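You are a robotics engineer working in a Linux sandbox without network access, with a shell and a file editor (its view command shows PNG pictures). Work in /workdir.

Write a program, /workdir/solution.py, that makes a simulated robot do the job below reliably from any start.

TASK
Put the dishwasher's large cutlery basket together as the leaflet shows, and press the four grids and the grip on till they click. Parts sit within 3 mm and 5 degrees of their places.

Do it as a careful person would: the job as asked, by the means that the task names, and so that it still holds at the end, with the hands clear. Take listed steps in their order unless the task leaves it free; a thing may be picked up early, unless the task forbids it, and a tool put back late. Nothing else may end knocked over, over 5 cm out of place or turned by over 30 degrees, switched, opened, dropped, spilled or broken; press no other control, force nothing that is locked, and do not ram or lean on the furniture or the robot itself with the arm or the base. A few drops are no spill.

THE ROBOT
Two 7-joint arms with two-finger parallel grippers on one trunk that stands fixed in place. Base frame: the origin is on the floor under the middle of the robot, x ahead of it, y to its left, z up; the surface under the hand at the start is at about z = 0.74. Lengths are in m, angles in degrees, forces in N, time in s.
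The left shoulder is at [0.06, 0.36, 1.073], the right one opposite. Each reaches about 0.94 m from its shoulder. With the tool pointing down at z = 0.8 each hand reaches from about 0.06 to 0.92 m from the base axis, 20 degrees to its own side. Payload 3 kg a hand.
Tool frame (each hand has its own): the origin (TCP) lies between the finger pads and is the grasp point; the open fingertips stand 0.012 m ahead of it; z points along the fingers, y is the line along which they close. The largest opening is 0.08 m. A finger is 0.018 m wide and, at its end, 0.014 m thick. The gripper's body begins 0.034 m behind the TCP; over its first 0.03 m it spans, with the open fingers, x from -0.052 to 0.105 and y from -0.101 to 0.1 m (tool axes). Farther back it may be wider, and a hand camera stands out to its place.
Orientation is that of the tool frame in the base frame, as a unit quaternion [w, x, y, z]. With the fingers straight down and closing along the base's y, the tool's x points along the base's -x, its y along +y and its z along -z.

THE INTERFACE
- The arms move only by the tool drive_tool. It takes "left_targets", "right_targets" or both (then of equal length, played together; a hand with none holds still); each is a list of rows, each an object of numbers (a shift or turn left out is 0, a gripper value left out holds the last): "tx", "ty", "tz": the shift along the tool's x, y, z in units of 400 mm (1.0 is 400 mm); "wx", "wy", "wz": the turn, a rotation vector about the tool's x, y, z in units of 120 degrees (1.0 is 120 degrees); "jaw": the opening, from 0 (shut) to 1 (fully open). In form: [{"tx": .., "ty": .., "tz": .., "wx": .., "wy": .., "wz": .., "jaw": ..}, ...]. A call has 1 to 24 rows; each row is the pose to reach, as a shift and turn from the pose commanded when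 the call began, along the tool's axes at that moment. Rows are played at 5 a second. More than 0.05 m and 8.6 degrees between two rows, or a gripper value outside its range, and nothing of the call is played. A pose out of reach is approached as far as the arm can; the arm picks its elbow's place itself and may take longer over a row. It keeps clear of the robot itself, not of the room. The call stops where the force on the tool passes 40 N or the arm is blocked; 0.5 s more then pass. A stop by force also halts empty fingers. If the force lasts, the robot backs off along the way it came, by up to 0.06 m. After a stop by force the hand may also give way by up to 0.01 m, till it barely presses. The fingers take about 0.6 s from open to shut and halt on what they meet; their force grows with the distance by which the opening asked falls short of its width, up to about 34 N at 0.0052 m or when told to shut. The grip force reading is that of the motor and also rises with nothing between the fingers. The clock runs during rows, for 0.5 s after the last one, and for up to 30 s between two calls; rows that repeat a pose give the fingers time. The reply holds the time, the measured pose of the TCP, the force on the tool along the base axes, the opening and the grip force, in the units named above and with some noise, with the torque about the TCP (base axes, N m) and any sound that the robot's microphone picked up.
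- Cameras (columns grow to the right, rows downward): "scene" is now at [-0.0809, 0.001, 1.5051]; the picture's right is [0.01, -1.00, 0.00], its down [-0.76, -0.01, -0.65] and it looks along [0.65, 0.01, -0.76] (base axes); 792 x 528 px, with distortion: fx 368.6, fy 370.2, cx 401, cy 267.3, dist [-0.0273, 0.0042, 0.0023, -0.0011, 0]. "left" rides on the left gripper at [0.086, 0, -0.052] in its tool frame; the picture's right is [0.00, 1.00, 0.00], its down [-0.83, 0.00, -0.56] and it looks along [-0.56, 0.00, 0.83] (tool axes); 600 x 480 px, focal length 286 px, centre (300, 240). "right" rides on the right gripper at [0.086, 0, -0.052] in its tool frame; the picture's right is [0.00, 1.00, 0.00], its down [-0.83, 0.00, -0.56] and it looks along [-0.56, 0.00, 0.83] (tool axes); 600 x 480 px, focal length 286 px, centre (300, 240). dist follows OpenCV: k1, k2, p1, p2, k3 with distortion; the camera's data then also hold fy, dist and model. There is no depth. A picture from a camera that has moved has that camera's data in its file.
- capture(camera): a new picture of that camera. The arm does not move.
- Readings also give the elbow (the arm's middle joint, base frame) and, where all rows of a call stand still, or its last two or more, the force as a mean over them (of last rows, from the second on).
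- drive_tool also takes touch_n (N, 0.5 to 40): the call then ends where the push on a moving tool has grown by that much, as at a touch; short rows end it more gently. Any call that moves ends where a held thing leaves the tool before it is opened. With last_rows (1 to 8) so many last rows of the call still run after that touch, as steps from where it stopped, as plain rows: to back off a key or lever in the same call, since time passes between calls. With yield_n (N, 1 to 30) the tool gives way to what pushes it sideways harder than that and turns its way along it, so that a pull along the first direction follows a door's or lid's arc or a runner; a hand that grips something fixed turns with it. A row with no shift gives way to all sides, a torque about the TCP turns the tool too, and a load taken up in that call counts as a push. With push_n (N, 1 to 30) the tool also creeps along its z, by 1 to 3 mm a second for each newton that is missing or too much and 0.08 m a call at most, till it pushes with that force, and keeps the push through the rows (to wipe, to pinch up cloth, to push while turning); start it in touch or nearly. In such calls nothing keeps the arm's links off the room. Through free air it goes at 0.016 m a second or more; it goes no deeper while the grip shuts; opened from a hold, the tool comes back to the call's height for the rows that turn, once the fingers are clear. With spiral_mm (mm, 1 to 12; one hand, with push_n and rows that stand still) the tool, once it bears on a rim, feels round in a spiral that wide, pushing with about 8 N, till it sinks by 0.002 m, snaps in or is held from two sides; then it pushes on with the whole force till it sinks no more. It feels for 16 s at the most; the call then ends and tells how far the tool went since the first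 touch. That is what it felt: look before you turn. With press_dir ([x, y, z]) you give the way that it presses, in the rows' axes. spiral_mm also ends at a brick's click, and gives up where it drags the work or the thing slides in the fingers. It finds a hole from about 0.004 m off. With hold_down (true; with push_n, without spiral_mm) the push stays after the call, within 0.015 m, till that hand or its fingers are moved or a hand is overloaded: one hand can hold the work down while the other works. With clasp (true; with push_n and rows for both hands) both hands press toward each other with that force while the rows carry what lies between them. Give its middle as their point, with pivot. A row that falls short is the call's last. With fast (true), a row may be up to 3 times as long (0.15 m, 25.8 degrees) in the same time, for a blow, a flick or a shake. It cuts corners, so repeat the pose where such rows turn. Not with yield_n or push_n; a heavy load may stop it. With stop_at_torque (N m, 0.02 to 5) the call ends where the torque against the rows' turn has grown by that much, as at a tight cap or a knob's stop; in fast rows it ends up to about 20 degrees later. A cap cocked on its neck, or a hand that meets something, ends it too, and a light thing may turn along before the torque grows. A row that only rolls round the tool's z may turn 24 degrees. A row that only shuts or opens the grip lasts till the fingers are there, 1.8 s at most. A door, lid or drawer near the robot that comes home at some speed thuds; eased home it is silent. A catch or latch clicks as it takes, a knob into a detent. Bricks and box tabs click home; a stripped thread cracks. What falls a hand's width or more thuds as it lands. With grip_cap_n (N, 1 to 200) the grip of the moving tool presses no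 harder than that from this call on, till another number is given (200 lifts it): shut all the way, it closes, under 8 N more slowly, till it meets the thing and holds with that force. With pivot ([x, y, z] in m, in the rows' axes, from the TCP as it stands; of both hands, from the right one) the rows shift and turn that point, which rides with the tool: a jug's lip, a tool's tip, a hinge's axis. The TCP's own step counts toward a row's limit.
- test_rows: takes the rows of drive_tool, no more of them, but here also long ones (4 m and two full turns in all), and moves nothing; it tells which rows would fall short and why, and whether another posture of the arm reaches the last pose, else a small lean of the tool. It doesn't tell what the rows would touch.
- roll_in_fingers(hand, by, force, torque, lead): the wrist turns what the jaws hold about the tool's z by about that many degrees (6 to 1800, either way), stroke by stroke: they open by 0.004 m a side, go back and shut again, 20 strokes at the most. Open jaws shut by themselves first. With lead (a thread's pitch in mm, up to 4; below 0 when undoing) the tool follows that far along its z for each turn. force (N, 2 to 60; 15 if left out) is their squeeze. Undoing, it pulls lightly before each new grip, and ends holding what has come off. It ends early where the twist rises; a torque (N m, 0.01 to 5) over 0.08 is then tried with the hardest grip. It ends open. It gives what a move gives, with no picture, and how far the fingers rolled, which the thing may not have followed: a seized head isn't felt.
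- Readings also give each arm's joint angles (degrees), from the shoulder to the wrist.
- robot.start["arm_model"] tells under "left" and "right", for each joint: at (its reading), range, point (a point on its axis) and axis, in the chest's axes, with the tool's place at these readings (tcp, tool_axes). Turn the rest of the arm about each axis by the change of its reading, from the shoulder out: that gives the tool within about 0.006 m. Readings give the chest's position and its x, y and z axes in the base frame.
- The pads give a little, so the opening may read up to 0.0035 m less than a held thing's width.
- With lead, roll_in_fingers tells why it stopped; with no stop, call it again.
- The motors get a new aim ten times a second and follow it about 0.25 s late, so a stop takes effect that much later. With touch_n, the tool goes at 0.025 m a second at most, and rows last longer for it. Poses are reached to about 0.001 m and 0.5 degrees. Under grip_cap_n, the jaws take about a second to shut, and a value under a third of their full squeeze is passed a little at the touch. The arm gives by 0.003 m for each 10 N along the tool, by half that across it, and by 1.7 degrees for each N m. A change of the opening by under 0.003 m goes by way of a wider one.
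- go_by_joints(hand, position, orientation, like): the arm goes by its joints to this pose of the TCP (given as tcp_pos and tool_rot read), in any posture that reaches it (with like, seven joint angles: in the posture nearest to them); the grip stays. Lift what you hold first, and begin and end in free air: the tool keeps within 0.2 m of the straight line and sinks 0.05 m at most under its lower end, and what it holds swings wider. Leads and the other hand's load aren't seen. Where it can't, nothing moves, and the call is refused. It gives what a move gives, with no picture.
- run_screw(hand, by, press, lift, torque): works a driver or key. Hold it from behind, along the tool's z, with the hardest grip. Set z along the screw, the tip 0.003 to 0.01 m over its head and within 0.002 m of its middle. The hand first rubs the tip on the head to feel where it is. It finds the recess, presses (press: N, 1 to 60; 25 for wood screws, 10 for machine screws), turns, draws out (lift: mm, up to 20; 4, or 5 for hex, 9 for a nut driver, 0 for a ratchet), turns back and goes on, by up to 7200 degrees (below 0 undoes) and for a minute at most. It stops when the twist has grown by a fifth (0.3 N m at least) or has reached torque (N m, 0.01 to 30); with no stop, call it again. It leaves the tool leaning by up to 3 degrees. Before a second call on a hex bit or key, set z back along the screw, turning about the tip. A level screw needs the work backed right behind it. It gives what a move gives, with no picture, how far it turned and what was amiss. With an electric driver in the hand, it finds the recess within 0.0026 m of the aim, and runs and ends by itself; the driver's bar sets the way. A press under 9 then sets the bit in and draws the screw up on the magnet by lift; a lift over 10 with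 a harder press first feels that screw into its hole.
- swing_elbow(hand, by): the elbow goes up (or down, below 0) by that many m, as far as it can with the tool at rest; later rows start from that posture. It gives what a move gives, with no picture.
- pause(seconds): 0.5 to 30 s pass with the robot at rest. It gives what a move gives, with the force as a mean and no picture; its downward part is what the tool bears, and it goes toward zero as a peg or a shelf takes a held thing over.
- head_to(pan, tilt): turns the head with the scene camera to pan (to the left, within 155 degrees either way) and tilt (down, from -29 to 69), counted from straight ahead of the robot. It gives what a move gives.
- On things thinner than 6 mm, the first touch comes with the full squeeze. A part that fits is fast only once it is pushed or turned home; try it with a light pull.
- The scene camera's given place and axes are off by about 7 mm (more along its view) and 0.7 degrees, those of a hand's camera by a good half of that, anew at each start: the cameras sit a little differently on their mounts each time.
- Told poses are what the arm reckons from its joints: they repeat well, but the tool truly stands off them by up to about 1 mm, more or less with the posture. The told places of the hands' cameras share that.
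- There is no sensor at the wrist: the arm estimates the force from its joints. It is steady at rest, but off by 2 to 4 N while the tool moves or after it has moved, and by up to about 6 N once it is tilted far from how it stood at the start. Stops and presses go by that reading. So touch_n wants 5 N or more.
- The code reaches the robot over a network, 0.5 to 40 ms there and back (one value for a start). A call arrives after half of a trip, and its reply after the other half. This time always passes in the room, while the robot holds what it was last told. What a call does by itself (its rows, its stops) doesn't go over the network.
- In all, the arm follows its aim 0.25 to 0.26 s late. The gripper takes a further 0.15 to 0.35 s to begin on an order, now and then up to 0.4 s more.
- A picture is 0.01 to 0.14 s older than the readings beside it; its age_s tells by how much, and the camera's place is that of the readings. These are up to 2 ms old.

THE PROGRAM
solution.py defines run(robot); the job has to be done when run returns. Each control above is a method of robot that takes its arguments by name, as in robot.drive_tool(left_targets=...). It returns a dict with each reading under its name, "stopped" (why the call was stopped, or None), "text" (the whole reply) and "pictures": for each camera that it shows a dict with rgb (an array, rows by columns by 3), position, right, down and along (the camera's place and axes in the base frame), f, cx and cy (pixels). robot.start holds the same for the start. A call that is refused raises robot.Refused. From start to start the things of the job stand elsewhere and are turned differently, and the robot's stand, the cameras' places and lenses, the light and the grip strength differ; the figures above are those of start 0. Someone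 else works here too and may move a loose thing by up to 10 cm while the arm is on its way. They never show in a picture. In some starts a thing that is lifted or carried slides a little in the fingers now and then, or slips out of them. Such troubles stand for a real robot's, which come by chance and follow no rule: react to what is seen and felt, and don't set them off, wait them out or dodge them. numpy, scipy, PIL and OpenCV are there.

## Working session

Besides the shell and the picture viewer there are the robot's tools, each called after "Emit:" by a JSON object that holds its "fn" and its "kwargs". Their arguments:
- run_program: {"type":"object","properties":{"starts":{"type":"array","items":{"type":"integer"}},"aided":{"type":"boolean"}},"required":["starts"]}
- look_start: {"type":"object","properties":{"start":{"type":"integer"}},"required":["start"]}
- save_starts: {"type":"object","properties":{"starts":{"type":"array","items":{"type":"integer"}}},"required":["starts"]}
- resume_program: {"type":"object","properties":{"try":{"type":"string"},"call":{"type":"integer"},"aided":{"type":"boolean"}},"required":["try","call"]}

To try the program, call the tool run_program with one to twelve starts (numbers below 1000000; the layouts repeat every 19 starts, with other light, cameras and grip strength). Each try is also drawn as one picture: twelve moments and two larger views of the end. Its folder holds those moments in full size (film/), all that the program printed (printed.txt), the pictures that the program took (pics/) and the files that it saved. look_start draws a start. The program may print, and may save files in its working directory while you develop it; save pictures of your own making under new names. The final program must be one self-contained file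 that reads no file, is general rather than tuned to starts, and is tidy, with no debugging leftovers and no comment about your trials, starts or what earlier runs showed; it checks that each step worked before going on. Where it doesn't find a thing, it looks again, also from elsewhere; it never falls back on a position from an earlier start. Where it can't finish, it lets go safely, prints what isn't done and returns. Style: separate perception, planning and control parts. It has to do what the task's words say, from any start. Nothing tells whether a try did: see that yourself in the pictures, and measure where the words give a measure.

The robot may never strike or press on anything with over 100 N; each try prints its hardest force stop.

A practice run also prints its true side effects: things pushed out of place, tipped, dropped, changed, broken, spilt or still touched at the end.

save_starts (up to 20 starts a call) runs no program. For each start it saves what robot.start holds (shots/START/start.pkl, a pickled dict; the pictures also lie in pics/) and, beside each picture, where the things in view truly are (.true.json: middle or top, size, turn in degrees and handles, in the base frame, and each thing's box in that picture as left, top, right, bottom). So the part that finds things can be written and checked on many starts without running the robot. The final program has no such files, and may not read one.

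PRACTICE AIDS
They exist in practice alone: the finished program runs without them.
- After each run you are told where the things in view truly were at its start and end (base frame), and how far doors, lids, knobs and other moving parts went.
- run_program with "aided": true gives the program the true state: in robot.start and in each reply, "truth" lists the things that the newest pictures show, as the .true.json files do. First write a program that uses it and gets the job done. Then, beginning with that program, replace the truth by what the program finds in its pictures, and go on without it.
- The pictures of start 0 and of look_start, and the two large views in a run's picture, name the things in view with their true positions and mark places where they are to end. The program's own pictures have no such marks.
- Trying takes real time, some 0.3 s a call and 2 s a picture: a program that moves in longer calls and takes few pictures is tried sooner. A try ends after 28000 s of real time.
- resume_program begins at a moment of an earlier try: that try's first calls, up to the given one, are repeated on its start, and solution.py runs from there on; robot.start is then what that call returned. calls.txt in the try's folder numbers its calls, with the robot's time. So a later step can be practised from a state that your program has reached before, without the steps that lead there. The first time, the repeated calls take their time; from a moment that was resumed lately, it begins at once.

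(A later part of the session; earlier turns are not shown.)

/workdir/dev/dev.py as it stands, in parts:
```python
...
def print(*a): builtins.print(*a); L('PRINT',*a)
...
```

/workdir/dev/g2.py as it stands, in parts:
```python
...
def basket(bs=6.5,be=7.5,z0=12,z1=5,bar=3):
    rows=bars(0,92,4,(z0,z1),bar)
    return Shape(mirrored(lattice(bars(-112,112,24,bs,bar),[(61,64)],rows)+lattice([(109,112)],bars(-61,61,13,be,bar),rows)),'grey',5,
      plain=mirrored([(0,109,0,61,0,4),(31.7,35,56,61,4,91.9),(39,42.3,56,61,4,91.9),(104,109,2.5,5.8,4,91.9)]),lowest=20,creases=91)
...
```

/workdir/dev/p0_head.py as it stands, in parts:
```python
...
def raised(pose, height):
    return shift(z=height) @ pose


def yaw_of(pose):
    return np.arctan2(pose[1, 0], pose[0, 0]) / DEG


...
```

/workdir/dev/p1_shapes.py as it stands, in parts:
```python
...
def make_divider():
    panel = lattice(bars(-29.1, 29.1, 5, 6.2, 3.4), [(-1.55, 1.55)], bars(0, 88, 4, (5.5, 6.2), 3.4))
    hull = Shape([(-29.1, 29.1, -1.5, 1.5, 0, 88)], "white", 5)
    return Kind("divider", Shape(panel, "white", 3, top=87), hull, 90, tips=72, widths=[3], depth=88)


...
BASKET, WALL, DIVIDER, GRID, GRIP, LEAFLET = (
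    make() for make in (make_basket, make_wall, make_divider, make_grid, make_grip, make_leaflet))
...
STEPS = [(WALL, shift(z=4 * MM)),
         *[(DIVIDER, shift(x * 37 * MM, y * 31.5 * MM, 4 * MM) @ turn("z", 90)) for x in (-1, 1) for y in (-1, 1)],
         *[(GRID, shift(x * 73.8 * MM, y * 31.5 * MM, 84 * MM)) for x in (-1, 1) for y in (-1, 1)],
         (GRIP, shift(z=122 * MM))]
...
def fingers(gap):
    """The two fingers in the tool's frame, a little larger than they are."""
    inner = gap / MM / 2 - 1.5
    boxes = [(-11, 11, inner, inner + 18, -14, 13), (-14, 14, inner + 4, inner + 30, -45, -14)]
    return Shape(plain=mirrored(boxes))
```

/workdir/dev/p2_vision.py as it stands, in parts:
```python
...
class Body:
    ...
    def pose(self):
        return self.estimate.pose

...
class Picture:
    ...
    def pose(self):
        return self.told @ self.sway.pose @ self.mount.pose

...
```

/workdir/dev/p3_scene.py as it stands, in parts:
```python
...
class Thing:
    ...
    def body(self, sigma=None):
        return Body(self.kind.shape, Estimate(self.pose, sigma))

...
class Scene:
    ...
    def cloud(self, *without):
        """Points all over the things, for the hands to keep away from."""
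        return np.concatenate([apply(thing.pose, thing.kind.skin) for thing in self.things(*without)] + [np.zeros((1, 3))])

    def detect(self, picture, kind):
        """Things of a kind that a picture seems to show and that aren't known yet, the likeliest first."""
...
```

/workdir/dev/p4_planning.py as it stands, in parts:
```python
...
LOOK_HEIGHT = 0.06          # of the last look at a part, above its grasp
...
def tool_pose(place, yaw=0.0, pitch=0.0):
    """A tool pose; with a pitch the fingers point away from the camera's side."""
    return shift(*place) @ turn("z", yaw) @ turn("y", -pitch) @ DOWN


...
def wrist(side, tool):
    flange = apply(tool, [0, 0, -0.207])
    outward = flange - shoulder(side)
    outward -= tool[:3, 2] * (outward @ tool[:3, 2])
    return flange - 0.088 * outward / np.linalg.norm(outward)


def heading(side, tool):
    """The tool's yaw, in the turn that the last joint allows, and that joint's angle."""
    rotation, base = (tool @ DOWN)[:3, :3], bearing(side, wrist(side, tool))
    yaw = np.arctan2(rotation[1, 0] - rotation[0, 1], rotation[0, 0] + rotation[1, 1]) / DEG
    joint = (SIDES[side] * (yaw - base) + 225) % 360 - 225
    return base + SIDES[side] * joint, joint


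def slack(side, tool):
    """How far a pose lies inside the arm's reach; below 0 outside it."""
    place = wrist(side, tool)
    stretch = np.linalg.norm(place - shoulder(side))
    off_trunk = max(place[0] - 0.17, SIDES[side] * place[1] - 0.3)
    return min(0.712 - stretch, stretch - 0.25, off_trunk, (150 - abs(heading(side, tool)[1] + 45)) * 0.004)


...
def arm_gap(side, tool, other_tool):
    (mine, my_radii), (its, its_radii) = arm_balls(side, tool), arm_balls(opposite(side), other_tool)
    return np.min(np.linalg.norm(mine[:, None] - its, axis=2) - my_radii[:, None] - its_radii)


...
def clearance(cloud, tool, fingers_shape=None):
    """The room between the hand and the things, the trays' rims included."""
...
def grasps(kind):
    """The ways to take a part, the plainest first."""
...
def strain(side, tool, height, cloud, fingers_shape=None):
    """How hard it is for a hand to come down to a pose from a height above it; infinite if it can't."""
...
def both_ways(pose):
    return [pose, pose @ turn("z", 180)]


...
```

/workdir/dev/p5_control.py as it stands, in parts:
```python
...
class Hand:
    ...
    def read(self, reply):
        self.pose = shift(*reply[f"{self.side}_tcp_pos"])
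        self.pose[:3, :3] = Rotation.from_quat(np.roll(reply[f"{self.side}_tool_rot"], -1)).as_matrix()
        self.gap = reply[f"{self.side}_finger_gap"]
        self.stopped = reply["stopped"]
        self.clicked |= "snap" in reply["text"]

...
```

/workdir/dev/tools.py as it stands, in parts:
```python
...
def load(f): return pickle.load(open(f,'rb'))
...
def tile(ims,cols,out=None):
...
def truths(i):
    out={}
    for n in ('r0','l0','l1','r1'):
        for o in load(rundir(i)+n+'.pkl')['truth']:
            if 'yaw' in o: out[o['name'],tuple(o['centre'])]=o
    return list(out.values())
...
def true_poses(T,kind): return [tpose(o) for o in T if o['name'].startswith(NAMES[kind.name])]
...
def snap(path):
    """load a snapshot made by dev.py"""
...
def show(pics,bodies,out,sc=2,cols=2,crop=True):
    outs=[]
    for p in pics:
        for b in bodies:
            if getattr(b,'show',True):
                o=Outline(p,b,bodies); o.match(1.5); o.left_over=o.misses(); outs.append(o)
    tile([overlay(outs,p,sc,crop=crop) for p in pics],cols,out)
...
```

View /workdir/pics/b4.png

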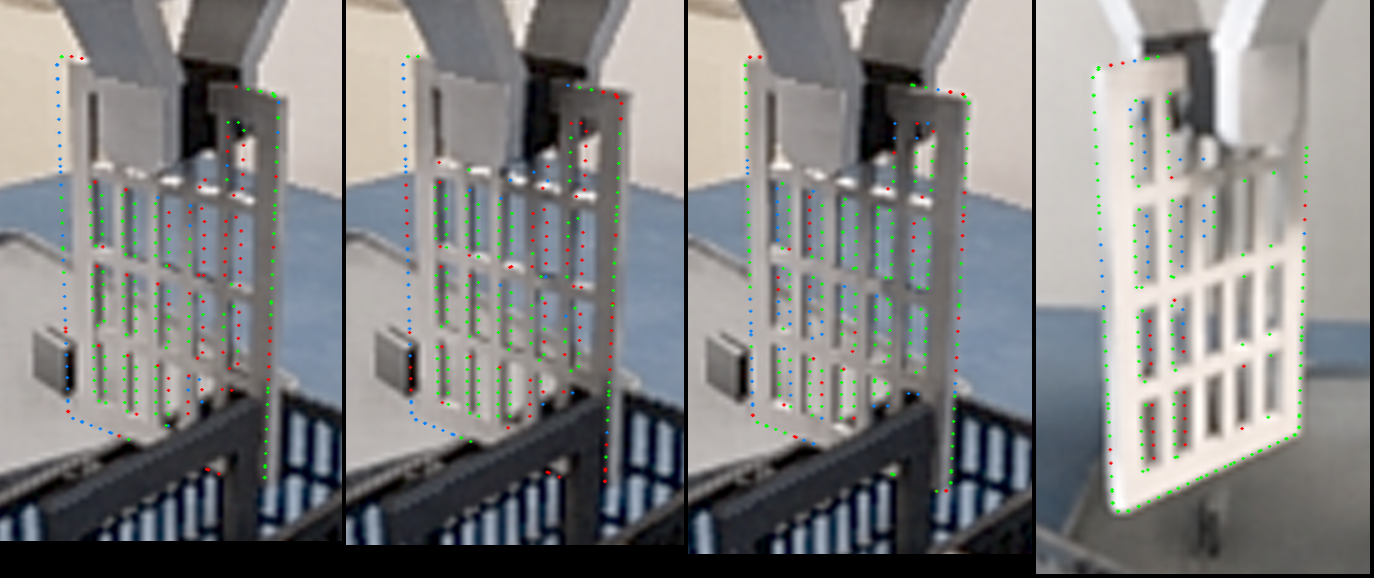

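```bash
cd /workdir/dev; sed -i 's/Shape(panel, "white", 3, top=87)/Shape(panel, "white", 3, top=0)/' p1_shapes.py
python3 - <<'E'
s=open('/workdir/dev/p1_shapes.py').read()
print('outward' , s.count('outward'))
E
export OMP_NUM_THREADS=1 OPENBLAS_NUM_THREADS=1
(python3 t_snap.py gauge 014_start1/s0[6-9] 014_start12/s0[5-9] 013_start0/s1 > /tmp/a.txt 2>&1 & python3 t_snap.py gauge 014_start1/s1  >/tmp/b.txt 2>&1; wait); cut -c9-220 /tmp/a.txt /tmp/b.txt
```

```text
outward 3
063 3.8s True divider 0.83/0.83/2012 0.77/0.69/272 moved [ 0.6 -1.6 -0.3] rel err [-0.1  0.0 -0.1  0.4]
082 3.9s True divider 0.85/0.84/1944 0.91/0.87/481 moved [-0.1 -1.0  0.1] rel err [-0.0  1.2 -0.4 -0.6]
088 3.7s True divider 0.86/0.85/1878 0.82/0.71/544 moved [-3.1  0.0 -0.6] rel err [ 0.1  0.8  0.0 -0.2]
094 3.8s True divider 0.85/0.85/1877 0.77/0.69/515 moved [-0.2  0.2 -3.8] rel err [-0.6  0.1  0.3 -0.6]
097 4.0s True divider 0.85/0.85/1846 0.80/0.73/531 moved [-4.0 -0.3  0.3] rel err [ 0.1  0.6  0.7 -0.1]
057 3.6s True divider 0.82/0.79/1032 0.69/0.21/265 moved [ 2.3  2.5 -0.3] rel err [ 1.5  1.8  1.6 -0.1]
064 6.3s True divider 0.80/0.76/749 0.52/0.24/232 moved [ 6.7  0.7 -1.8] rel err [ 0.7  1.8  1.6 -0.0]
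069 9.1s True divider 0.77/0.67/946 0.62/0.20/278 moved [ 6.4  0.1 -1.6] rel err [ 0.9  1.4  0.9  0.5]
075 7.4s True divider 0.81/0.80/910 0.82/0.38/342 moved [ 6.0  0.1 -1.8] rel err [ 0.5  0.5  1.1 -0.1]
081 8.7s True divider 0.77/0.66/933 0.69/0.37/333 moved [ 5.9  1.5 -1.7] rel err [ 1.2  2.8  2.4 -0.6]
124 5.4s True divider 0.80/0.79/1958 0.75/0.74/330 moved [ 0.5  0.6 -0.3] rel err [-1.7 -0.6  0.1  0.4]
143 4.6s True divider 0.80/0.69/1884 0.77/0.69/337 moved [ 1.0  0.7  0.6] rel err [ 0.5  0.5 -0.3 -0.1]
161 3.5s True divider 0.79/0.76/2015 0.69/0.58/303 moved [-0.1 -0.4  0.9] rel err [-0.4 -1.3 -0.5  1.0]
180 3.6s True divider 0.76/0.63/1874 0.70/0.63/365 moved [ 2.3  0.6  0.2] rel err [ 0.7  0.3 -1.2 -0.4]
103 4.3s True divider 0.85/0.85/1855 0.79/0.72/526 moved [-3.8 -0.4  0.4] rel err [-0.3  0.8  0.5 -0.1]
121 3.6s True divider 0.79/0.77/2018 0.86/0.82/458 moved [-0.3  0.0  0.1] rel err [-0.1  0.1 -0.2 -0.3]
141 3.7s True divider 0.83/0.82/2043 0.83/0.79/568 moved [ 1.1 -0.2 -1.6] rel err [ 0.5 -0.6  0.0 -0.6]
147 3.4s True divider 0.84/0.82/1986 0.76/0.57/490 moved [-0.8 -0.1  1.1] rel err [-3.5 -1.2  0.5 -0.1]
153 3.4s True divider 0.85/0.83/1998 0.74/0.58/473 moved [ 2.0 -4.4  1.7] rel err [ 0.2 -1.2 -4.4 -0.6]
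159 3.6s True divider 0.84/0.82/1959 0.85/0.73/534 moved [ 3.1  0.4 -0.7] rel err [-0.1 -0.9  0.6  0.0]
165 8.3s True divider 0.82/0.80/2037 0.87/0.87/596 moved [ 4.7 -0.1 -1.0] rel err [ 0.2 -1.5 -0.3 -0.5]
171 7.0s True divider 0.85/0.84/2015 0.77/0.74/337 moved [ 3.3 -0.2  0.3] rel err [ 0.4 -0.4  0.5  0.0]
177 7.2s True divider 0.84/0.83/1990 0.80/0.73/501 moved [ 4.1  0.6 -0.5] rel err [ 0.0 -0.4  0.3 -0.5]
183 10.2s True divider 0.84/0.82/1976 0.80/0.73/502 moved [ 3.9 -0.3 -0.7] rel err [ 0.4 -1.1  0.0 -0.6]
```

```bash
cd /workdir/dev; cat > /tmp/b5.py <<'E'
__file__='/workdir/dev/x'; exec(open('/workdir/dev/tools.py').read())
_,S,part,pics=snap('014_start12/s046')
print(S.leaflet.pose[:3,3],yaw_of(S.leaflet.pose),S.basket.pose[:3,3],yaw_of(S.basket.pose))
goals=both_ways(S.basket.pose@STEPS[1][1]); cloud=S.cloud(part)
for g in grasps(DIVIDER):
    t=part.pose@g.approach
    print(g.cost,'pick %.0f'%strain('left',t,LOOK_HEIGHT+.1,cloud,fingers(g.opening)),end=' | ')
    for go in goals:
        T=raised(go@g.hold,.018); print('slack %.3f %.3f room %.3f j %.0f'%(slack('left',T),slack('left',raised(T,.13)),clearance(cloud,T),heading('left',T)[1]),end=' ; ')
    print()
E
python3 /tmp/b5.py; cat t_plan.py
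```

```text
[0.77 0.15 0.74] -108.18255805673249 [0.75 0.21 0.74] 111.78814248269522
0.0 pick 3 | slack 0.045 0.037 room 0.000 j -145 ; slack 0.045 0.037 room 0.000 j 35 ; 
0.0 pick 3 | slack 0.045 0.037 room 0.000 j 35 ; slack 0.045 0.037 room 0.000 j -145 ; 
8.0 pick 12 | slack 0.021 0.011 room 0.000 j -146 ; slack 0.068 0.061 room 0.000 j 36 ; 
8.0 pick 3 | slack 0.068 0.061 room 0.000 j 36 ; slack 0.021 0.011 room 0.000 j -146 ; 
8.0 pick 3 | slack 0.068 0.061 room 0.000 j -144 ; slack 0.021 0.011 room 0.000 j 34 ; 
8.0 pick 3 | slack 0.021 0.011 room 0.000 j 34 ; slack 0.068 0.061 room 0.000 j -144 ; 
14.0 pick inf | slack 0.002 -0.008 room 0.000 j -147 ; slack 0.083 0.078 room 0.000 j 37 ; 
14.0 pick 4 | slack 0.083 0.078 room 0.000 j 37 ; slack 0.002 -0.008 room 0.000 j -147 ; 
14.0 pick 2 | slack 0.083 0.078 room 0.000 j -143 ; slack 0.002 -0.008 room 0.000 j 33 ; 
14.0 pick 3 | slack 0.002 -0.008 room 0.000 j 33 ; slack 0.083 0.078 room 0.000 j -143 ; 
20.0 pick inf | slack -0.017 -0.028 room 0.000 j -148 ; slack 0.097 0.094 room 0.000 j 38 ; 
20.0 pick 4 | slack 0.097 0.094 room 0.000 j 38 ; slack -0.017 -0.028 room 0.000 j -148 ; 
20.0 pick 2 | slack 0.097 0.094 room 0.000 j -142 ; slack -0.017 -0.028 room 0.000 j 32 ; 
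20.0 pick 3 | slack -0.017 -0.028 room 0.000 j 32 ; slack 0.097 0.094 room 0.000 j -142 ; 
28.0 pick inf | slack -0.043 -0.053 room 0.000 j -149 ; slack 0.113 0.114 room 0.000 j 39 ; 
28.0 pick 4 | slack 0.113 0.114 room 0.000 j 39 ; slack -0.043 -0.053 room 0.000 j -149 ; 
28.0 pick 2 | slack 0.113 0.114 room 0.000 j -141 ; slack -0.043 -0.053 room 0.000 j 31 ; 
28.0 pick 3 | slack -0.043 -0.053 room 0.000 j 31 ; slack 0.113 0.114 room 0.000 j -141 ; 
from tools import *
for i in map(int,sys.argv[1:]):
    T=truths(i); S=Scene(); S.basket=Thing(BASKET,true_poses(T,BASKET)[0]); S.leaflet=Thing(LEAFLET,load('/workdir/dev/leaf/leaf%d.pkl'%i))
    S.loose=[Thing(k,p) for k in (WALL,DIVIDER,GRID,GRIP) for p in true_poses(T,k)]
    out=[]; t=time.time()
    def d(pl): return '%s%s%+d(%d)'%(pl[1][0],'x' if pl[2].width>.02 else '',round(lean_of(pl[2].hold@DOWN)),pl[0])
    for kind,seat in STEPS:
        goals=both_ways(S.basket.pose@seat)
        ps=[(plan_transfer(p,goals,S.cloud(p)),p) for p in S.loose if p.kind is kind]
        pl,p=min(ps,key=lambda x:x[0][0])
        if pl[0]<np.inf:
            txt=d(pl); side,hold=pl[1],pl[2].hold
            _,g,h=plan_setting(side,kind,hold,goals,S.cloud(p)); txt+='^%d'%(h*1000) if h>.02 else ''; busy=[raised(g@hold,h) for h in (0,kind.depth+.06)]
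            v=viewpoint(opposite(side),g[:3,3]+(0,0,kind.depth),.34,[yaw_of(g)+a for a in (50,130,-50,-130)],25,S.cloud(p),busy)
            if v is None: txt+=' NOVIEW'
            else: c=v@CAMERA; txt+='[%d %d]'%(100*np.linalg.norm(c[:3,3]-g[:3,3]-(0,0,kind.depth)),abs((heading(opposite(side),v)[0]-yaw_of(g))%180-90))
        else:
            r=plan_relay(p,goals,S.cloud(p)); txt='FAIL' if r is None else 'relay:'+d(plan_transfer(p,r,S.cloud(p)))
        out.append(txt); S.loose.remove(p); S.fitted.append((kind,seat))
    print(i,'%.0fs'%(time.time()-t),*out,flush=True)
```

```bash
cd /workdir/dev; grep -A1 -E 'leaflet' ../runs/014_start12/log.txt | head -14; python3 - <<'E'
from tools import *
for i in range(19):
    p=load('/workdir/dev/leaf/leaf%d.pkl'%i); b=true_poses(truths(i),BASKET)[0]; print(i,np.round(p[:2,3],3),round(yaw_of(p)),'basket',np.round(b[:2,3],3),round(yaw_of(b)),end=' | ' if i%2==0 else '\n')
_,S,p,k=snap('014_start12/s002_detect_leaf')
L=S.detect(p,LEAFLET)
print([(t.pose[:3,3],yaw_of(t.pose)) for t in L])
show([p],[t.body() for t in L],'b1',sc=2,crop=False)
E
```

```text
  > detect 1.9s leaflet
        leaflet [753.8 130.6 744.3] yaw -93.5 lean 31.4 
        leaflet [921.2 148.2 741.6] yaw -92.0 lean 29.9 
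      track leaflet [-1.9   4.35  1.75  0.    0.69 -1.89] 0.56/0.56/80
  > detect 7.6s basket
--
      track leaflet [-16.47   5.06   4.24  -0.39   6.35 -10.97] 0.24/0.05/86
== step 0 handle wall call 23 real 81 cpu 23
0 [0.82 0.05] -89 basket [0.53 0.05] -33 | 1 [0.82 0.02] -89 basket [0.54 0.07] 9
2 [ 0.81 -0.09] -86 basket [ 0.62 -0.03] -161 | 3 [0.85 0.01] -90 basket [0.62 0.02] -36
4 [0.82 0.03] -90 basket [ 0.68 -0.01] -85 | 5 [0.83 0.03] -92 basket [0.46 0.02] -24
6 [ 0.88 -0.02] -90 basket [0.54 0.02] -152 | 7 [ 0.84 -0.01] -89 basket [ 0.65 -0.01] -119
8 [ 0.83 -0.07] -91 basket [ 0.7  -0.07] -81 | 9 [0.85 0.07] -95 basket [0.64 0.1 ] -6
10 [ 0.86 -0.03] -89 basket [0.76 0.01] 97 | 11 [0.83 0.03] -90 basket [0.46 0.08] 105
12 [0.93 0.14] -92 basket [0.75 0.21] -68 | 13 [0.8  0.07] -88 basket [0.6  0.09] -8
14 [0.82 0.12] -90 basket [0.65 0.19] -93 | 15 [0.82 0.08] -90 basket [0.65 0.11] -98
16 [ 0.83 -0.03] -93 basket [0.5  0.06] -149 | 17 [0.82 0.08] -90 basket [0.44 0.05] 101
18 [ 0.8  -0.03] -93 basket [0.55 0.02] 113 | [(array([ 0.78, -0.04,  0.74]), np.float64(-81.21162835047214)), (array([0.93, 0.15, 0.74]), np.float64(-91.62635497952492))]
```

View /workdir/pics/b1.png

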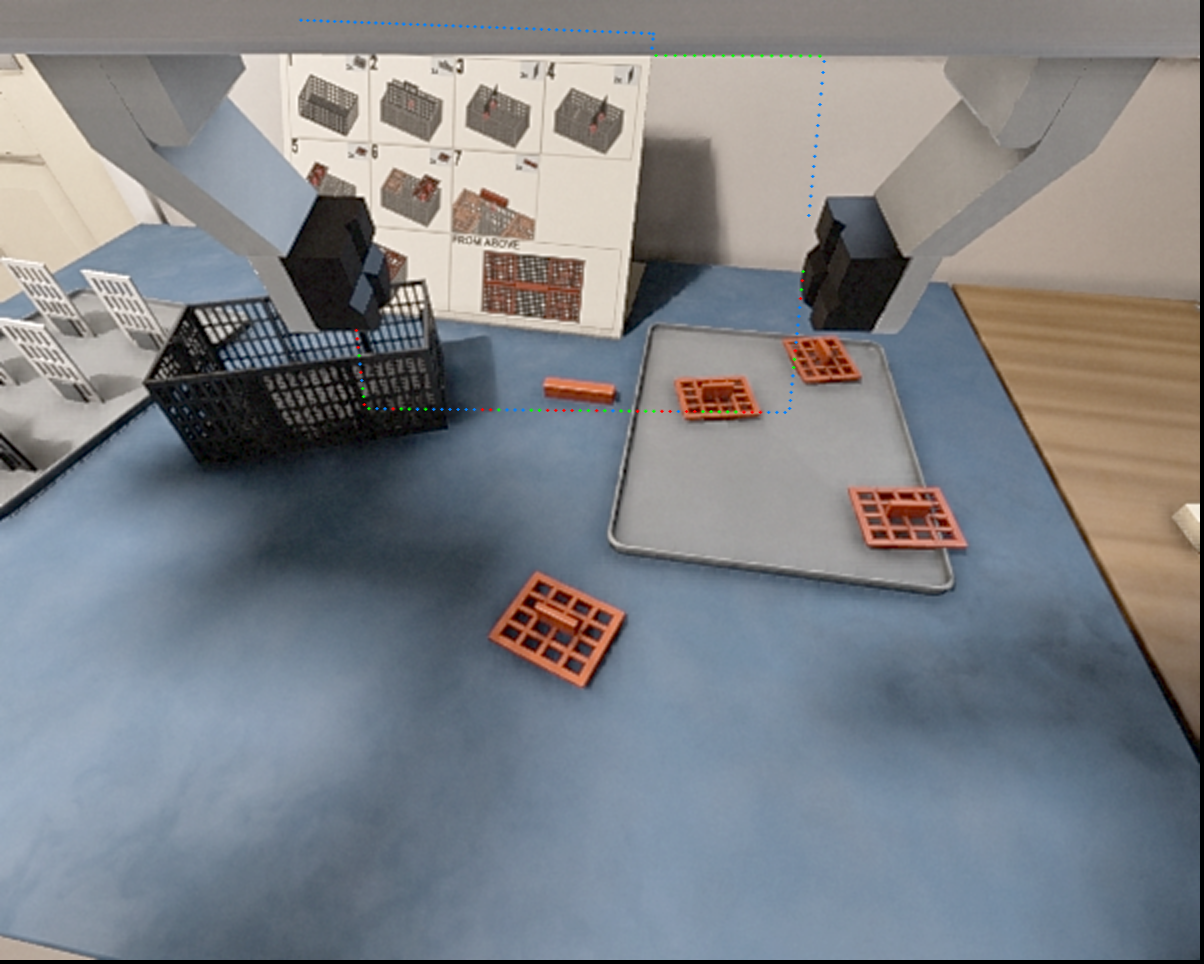

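```bash
cd /workdir/dev; grep -h -B1 -E "would meet" ../runs/01[2-4]*/log.txt | grep -v PRINT | cut -c1-210 | sed 's/hand out of reach, approached as far as the arm can//' | head -24
```

```text
   51 pic right
   52 r t=142 n=12 p=[  96.1 -449.7 1131.4] y=30 l=0 F=[ 0. -1. -1.] g=80.1  right : row 2 (row 2: the arm would meet the robot's body; short by 0.027 m and 0.
   53 r t=143 n=10 p=[  99.6 -449.1 1131.4] y=29 l=0 F=[-2. -1. -2.] g=80.1  right : row 1 (row 1: the arm would meet the robot's body; short by 0.023 m and 6.
   54 r t=144 n=11 p=[  99.5 -449.2 1131.3] y=29 l=0 F=[-2. -1. -2.] g=80.1  right : row 1 (row 1: the arm would meet the robot's body; short by 0.035 m and 3.
--
        basket [747.6   1.9 739.5] yaw 96.7 lean 0.2 err [-7.2 -4.1 -0.5] -0.3
   57 r t=154 n=19 p=[  99.6 -449.2 1131.3] y=29 l=0 F=[-2. -1. -3.] g=80.1  right : row 1 (row 1: the arm would meet the robot's body; short by 0.034 m and 1.
--
        divider [793.5 185.1 846.8] yaw -158.8 lean 0.1 err [3.4 1.1 0.8] 0.2
   65 r t=149 n=10 p=[ 664.3    5.8 1014.1] y=66 l=28 F=[ 0.  0. -5.] g=80.1  right : row 4 (row 4: the arm would meet the other arm; short by 0.032 m and 4.0 
--
  > detect 7.1s basket
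   84 r t=195 n=12 p=[ 328.5   59.8 1047.5] y=22 l=14 F=[-1. -1.  0.] g=80.1  right : row 9 (row 9: the arm would meet the other arm; short by 0.016 m and 0.0 
--
   85 l t=196 n=3 p=[788.4 183.3 977.2] y=21 l=28 F=[0. 2. 1.] g=2.5 
   86 r t=198 n=14 p=[ 570.8    4.3 1039.6] y=55 l=20 F=[-0.  0. -1.] g=80.1  right : row 8 (row 8: the arm would meet the other arm; short by 0.02 m and 3.0 d
--
   87 l t=199 n=3 p=[788.5 183.3 978.4] y=21 l=28 F=[-0.  1.  0.] g=2.5 
   88 r t=200 n=7 p=[ 573.4    3.3 1040.2] y=55 l=20 F=[-2. -1.  1.] g=80.1  right : row 1 (row 1: the arm would meet the other arm; short by 0.028 m and 4.0 d
--
   89 l t=201 n=2 p=[789.2 184.3 977.2] y=21 l=29 F=[-0.  1.  0.] g=2.5 
   90 r t=202 n=7 p=[ 573.3    3.3 1040.2] y=55 l=20 F=[-3. -1.  0.] g=80.1  right : row 1 (row 1: the arm would meet the other arm; short by 0.031 m and 4.0 d
--
   91 l t=203 n=4 p=[788.7 183.2 977.7] y=21 l=28 F=[1. 2. 2.] g=2.5 
```

```bash
cd /workdir/dev; python3 - <<'E'
from tools import *
L=tool_pose((.7884,.1833,.977),21,28); L2=tool_pose((.7903,.1838,.932),21,29)
for l,r in ((L2,tool_pose((.6643,.0058,1.014),66,28)),(L,tool_pose((.3285,.0598,1.0475),22,14)),(L,tool_pose((.5708,.0043,1.0396),55,20))):
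    print(arm_gap('right',r,l), wrist('right',r), wrist('left',l))
print(wrist('right',tool_pose((.096,-.4497,1.131),30)))
E
grep -n "^84\|^ *84\|^ *86" ../runs/014_start12/calls.txt | cut -c1-200 | head -3; ls ../runs/014_start12/film | head -20
```

```text
0.05280772291290693 [ 0.55 -0.11  1.17] [0.62 0.18 1.08]
0.08874915861199538 [ 0.24 -0.03  1.23] [0.62 0.18 1.13]
0.06570083059362149 [ 0.46 -0.1   1.21] [0.62 0.18 1.13]
[ 0.06 -0.37  1.34]
84:84 194.9 s drive_tool
86:86 198.2 s drive_tool
00_0s.png
01_31s.png
02_52s.png
03_63s.png
04_78s.png
05_92s.png
06_115s.png
07_129s.png
08_147s.png
09_164s.png
10_206s.png
11_227s.png
```

```bash
cd /workdir/dev; python3 - <<'E'
from tools import *
ims=[cv2.imread('/workdir/runs/014_start12/film/'+n) for n in ('08_147s.png','10_206s.png')]
print(ims[0].shape); tile(ims,2,'b1')
import pickle
s=load('/workdir/shots/12/start.pkl'); print([k for k in s]); 
for j in s['arm_model']['left']: print(j, s['arm_model']['left'][j] if isinstance(s['arm_model']['left'],dict) else '')
E
```

```text
(400, 640, 3)
['stopped', 'text', 'time', 'left_tcp_pos', 'left_tool_rot', 'left_contact_force', 'left_ft_torque', 'left_finger_gap', 'left_grasp_force', 'left_joint angles', 'left_elbow', 'right_tcp_pos', 'right_tool_rot', 'right_contact_force', 'right_ft_torque', 'right_finger_gap', 'right_grasp_force', 'right_joint angles', 'right_elbow', 'chest position', 'chest axes', 'head pan, tilt', 'pictures', 'arm_model']
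at [0.7, -22.84, -1.01, 137.72, -0.41, 65.15, -0.09]
range [[-164.0, 164.0], [-99.0, 99.0], [-164.0, 164.0], [6.0, 174.0], [-164.0, 164.0], [-33.0, 179.0], [-209.0, 119.0]]
point [[0.06, 0.36, 0.0], [0.06, 0.36, 0.0], [-0.0627, 0.3615, 0.2912], [0.0134, 0.362, 0.3232], [0.3964, 0.363, 0.2365], [0.3964, 0.363, 0.2365], [0.4844, 0.363, 0.1295]]
axis [[0.0, 0.0, -1.0], [0.0123, 0.9999, 0.0], [0.3882, -0.0048, -0.9216], [-0.004, 1.0, -0.0069], [-0.9072, -0.0008, 0.4207], [-0.001, 1.0, -0.0003], [0.0005, 0.0003, 1.0]]
slides [False, False, False, False, False, False, False]
tcp [0.4843, 0.363, 0.0295]
tool_axes [[-1.0, 0.0006, 0.0005], [0.0006, 1.0, -0.0003], [-0.0005, -0.0003, -1.0]]
```

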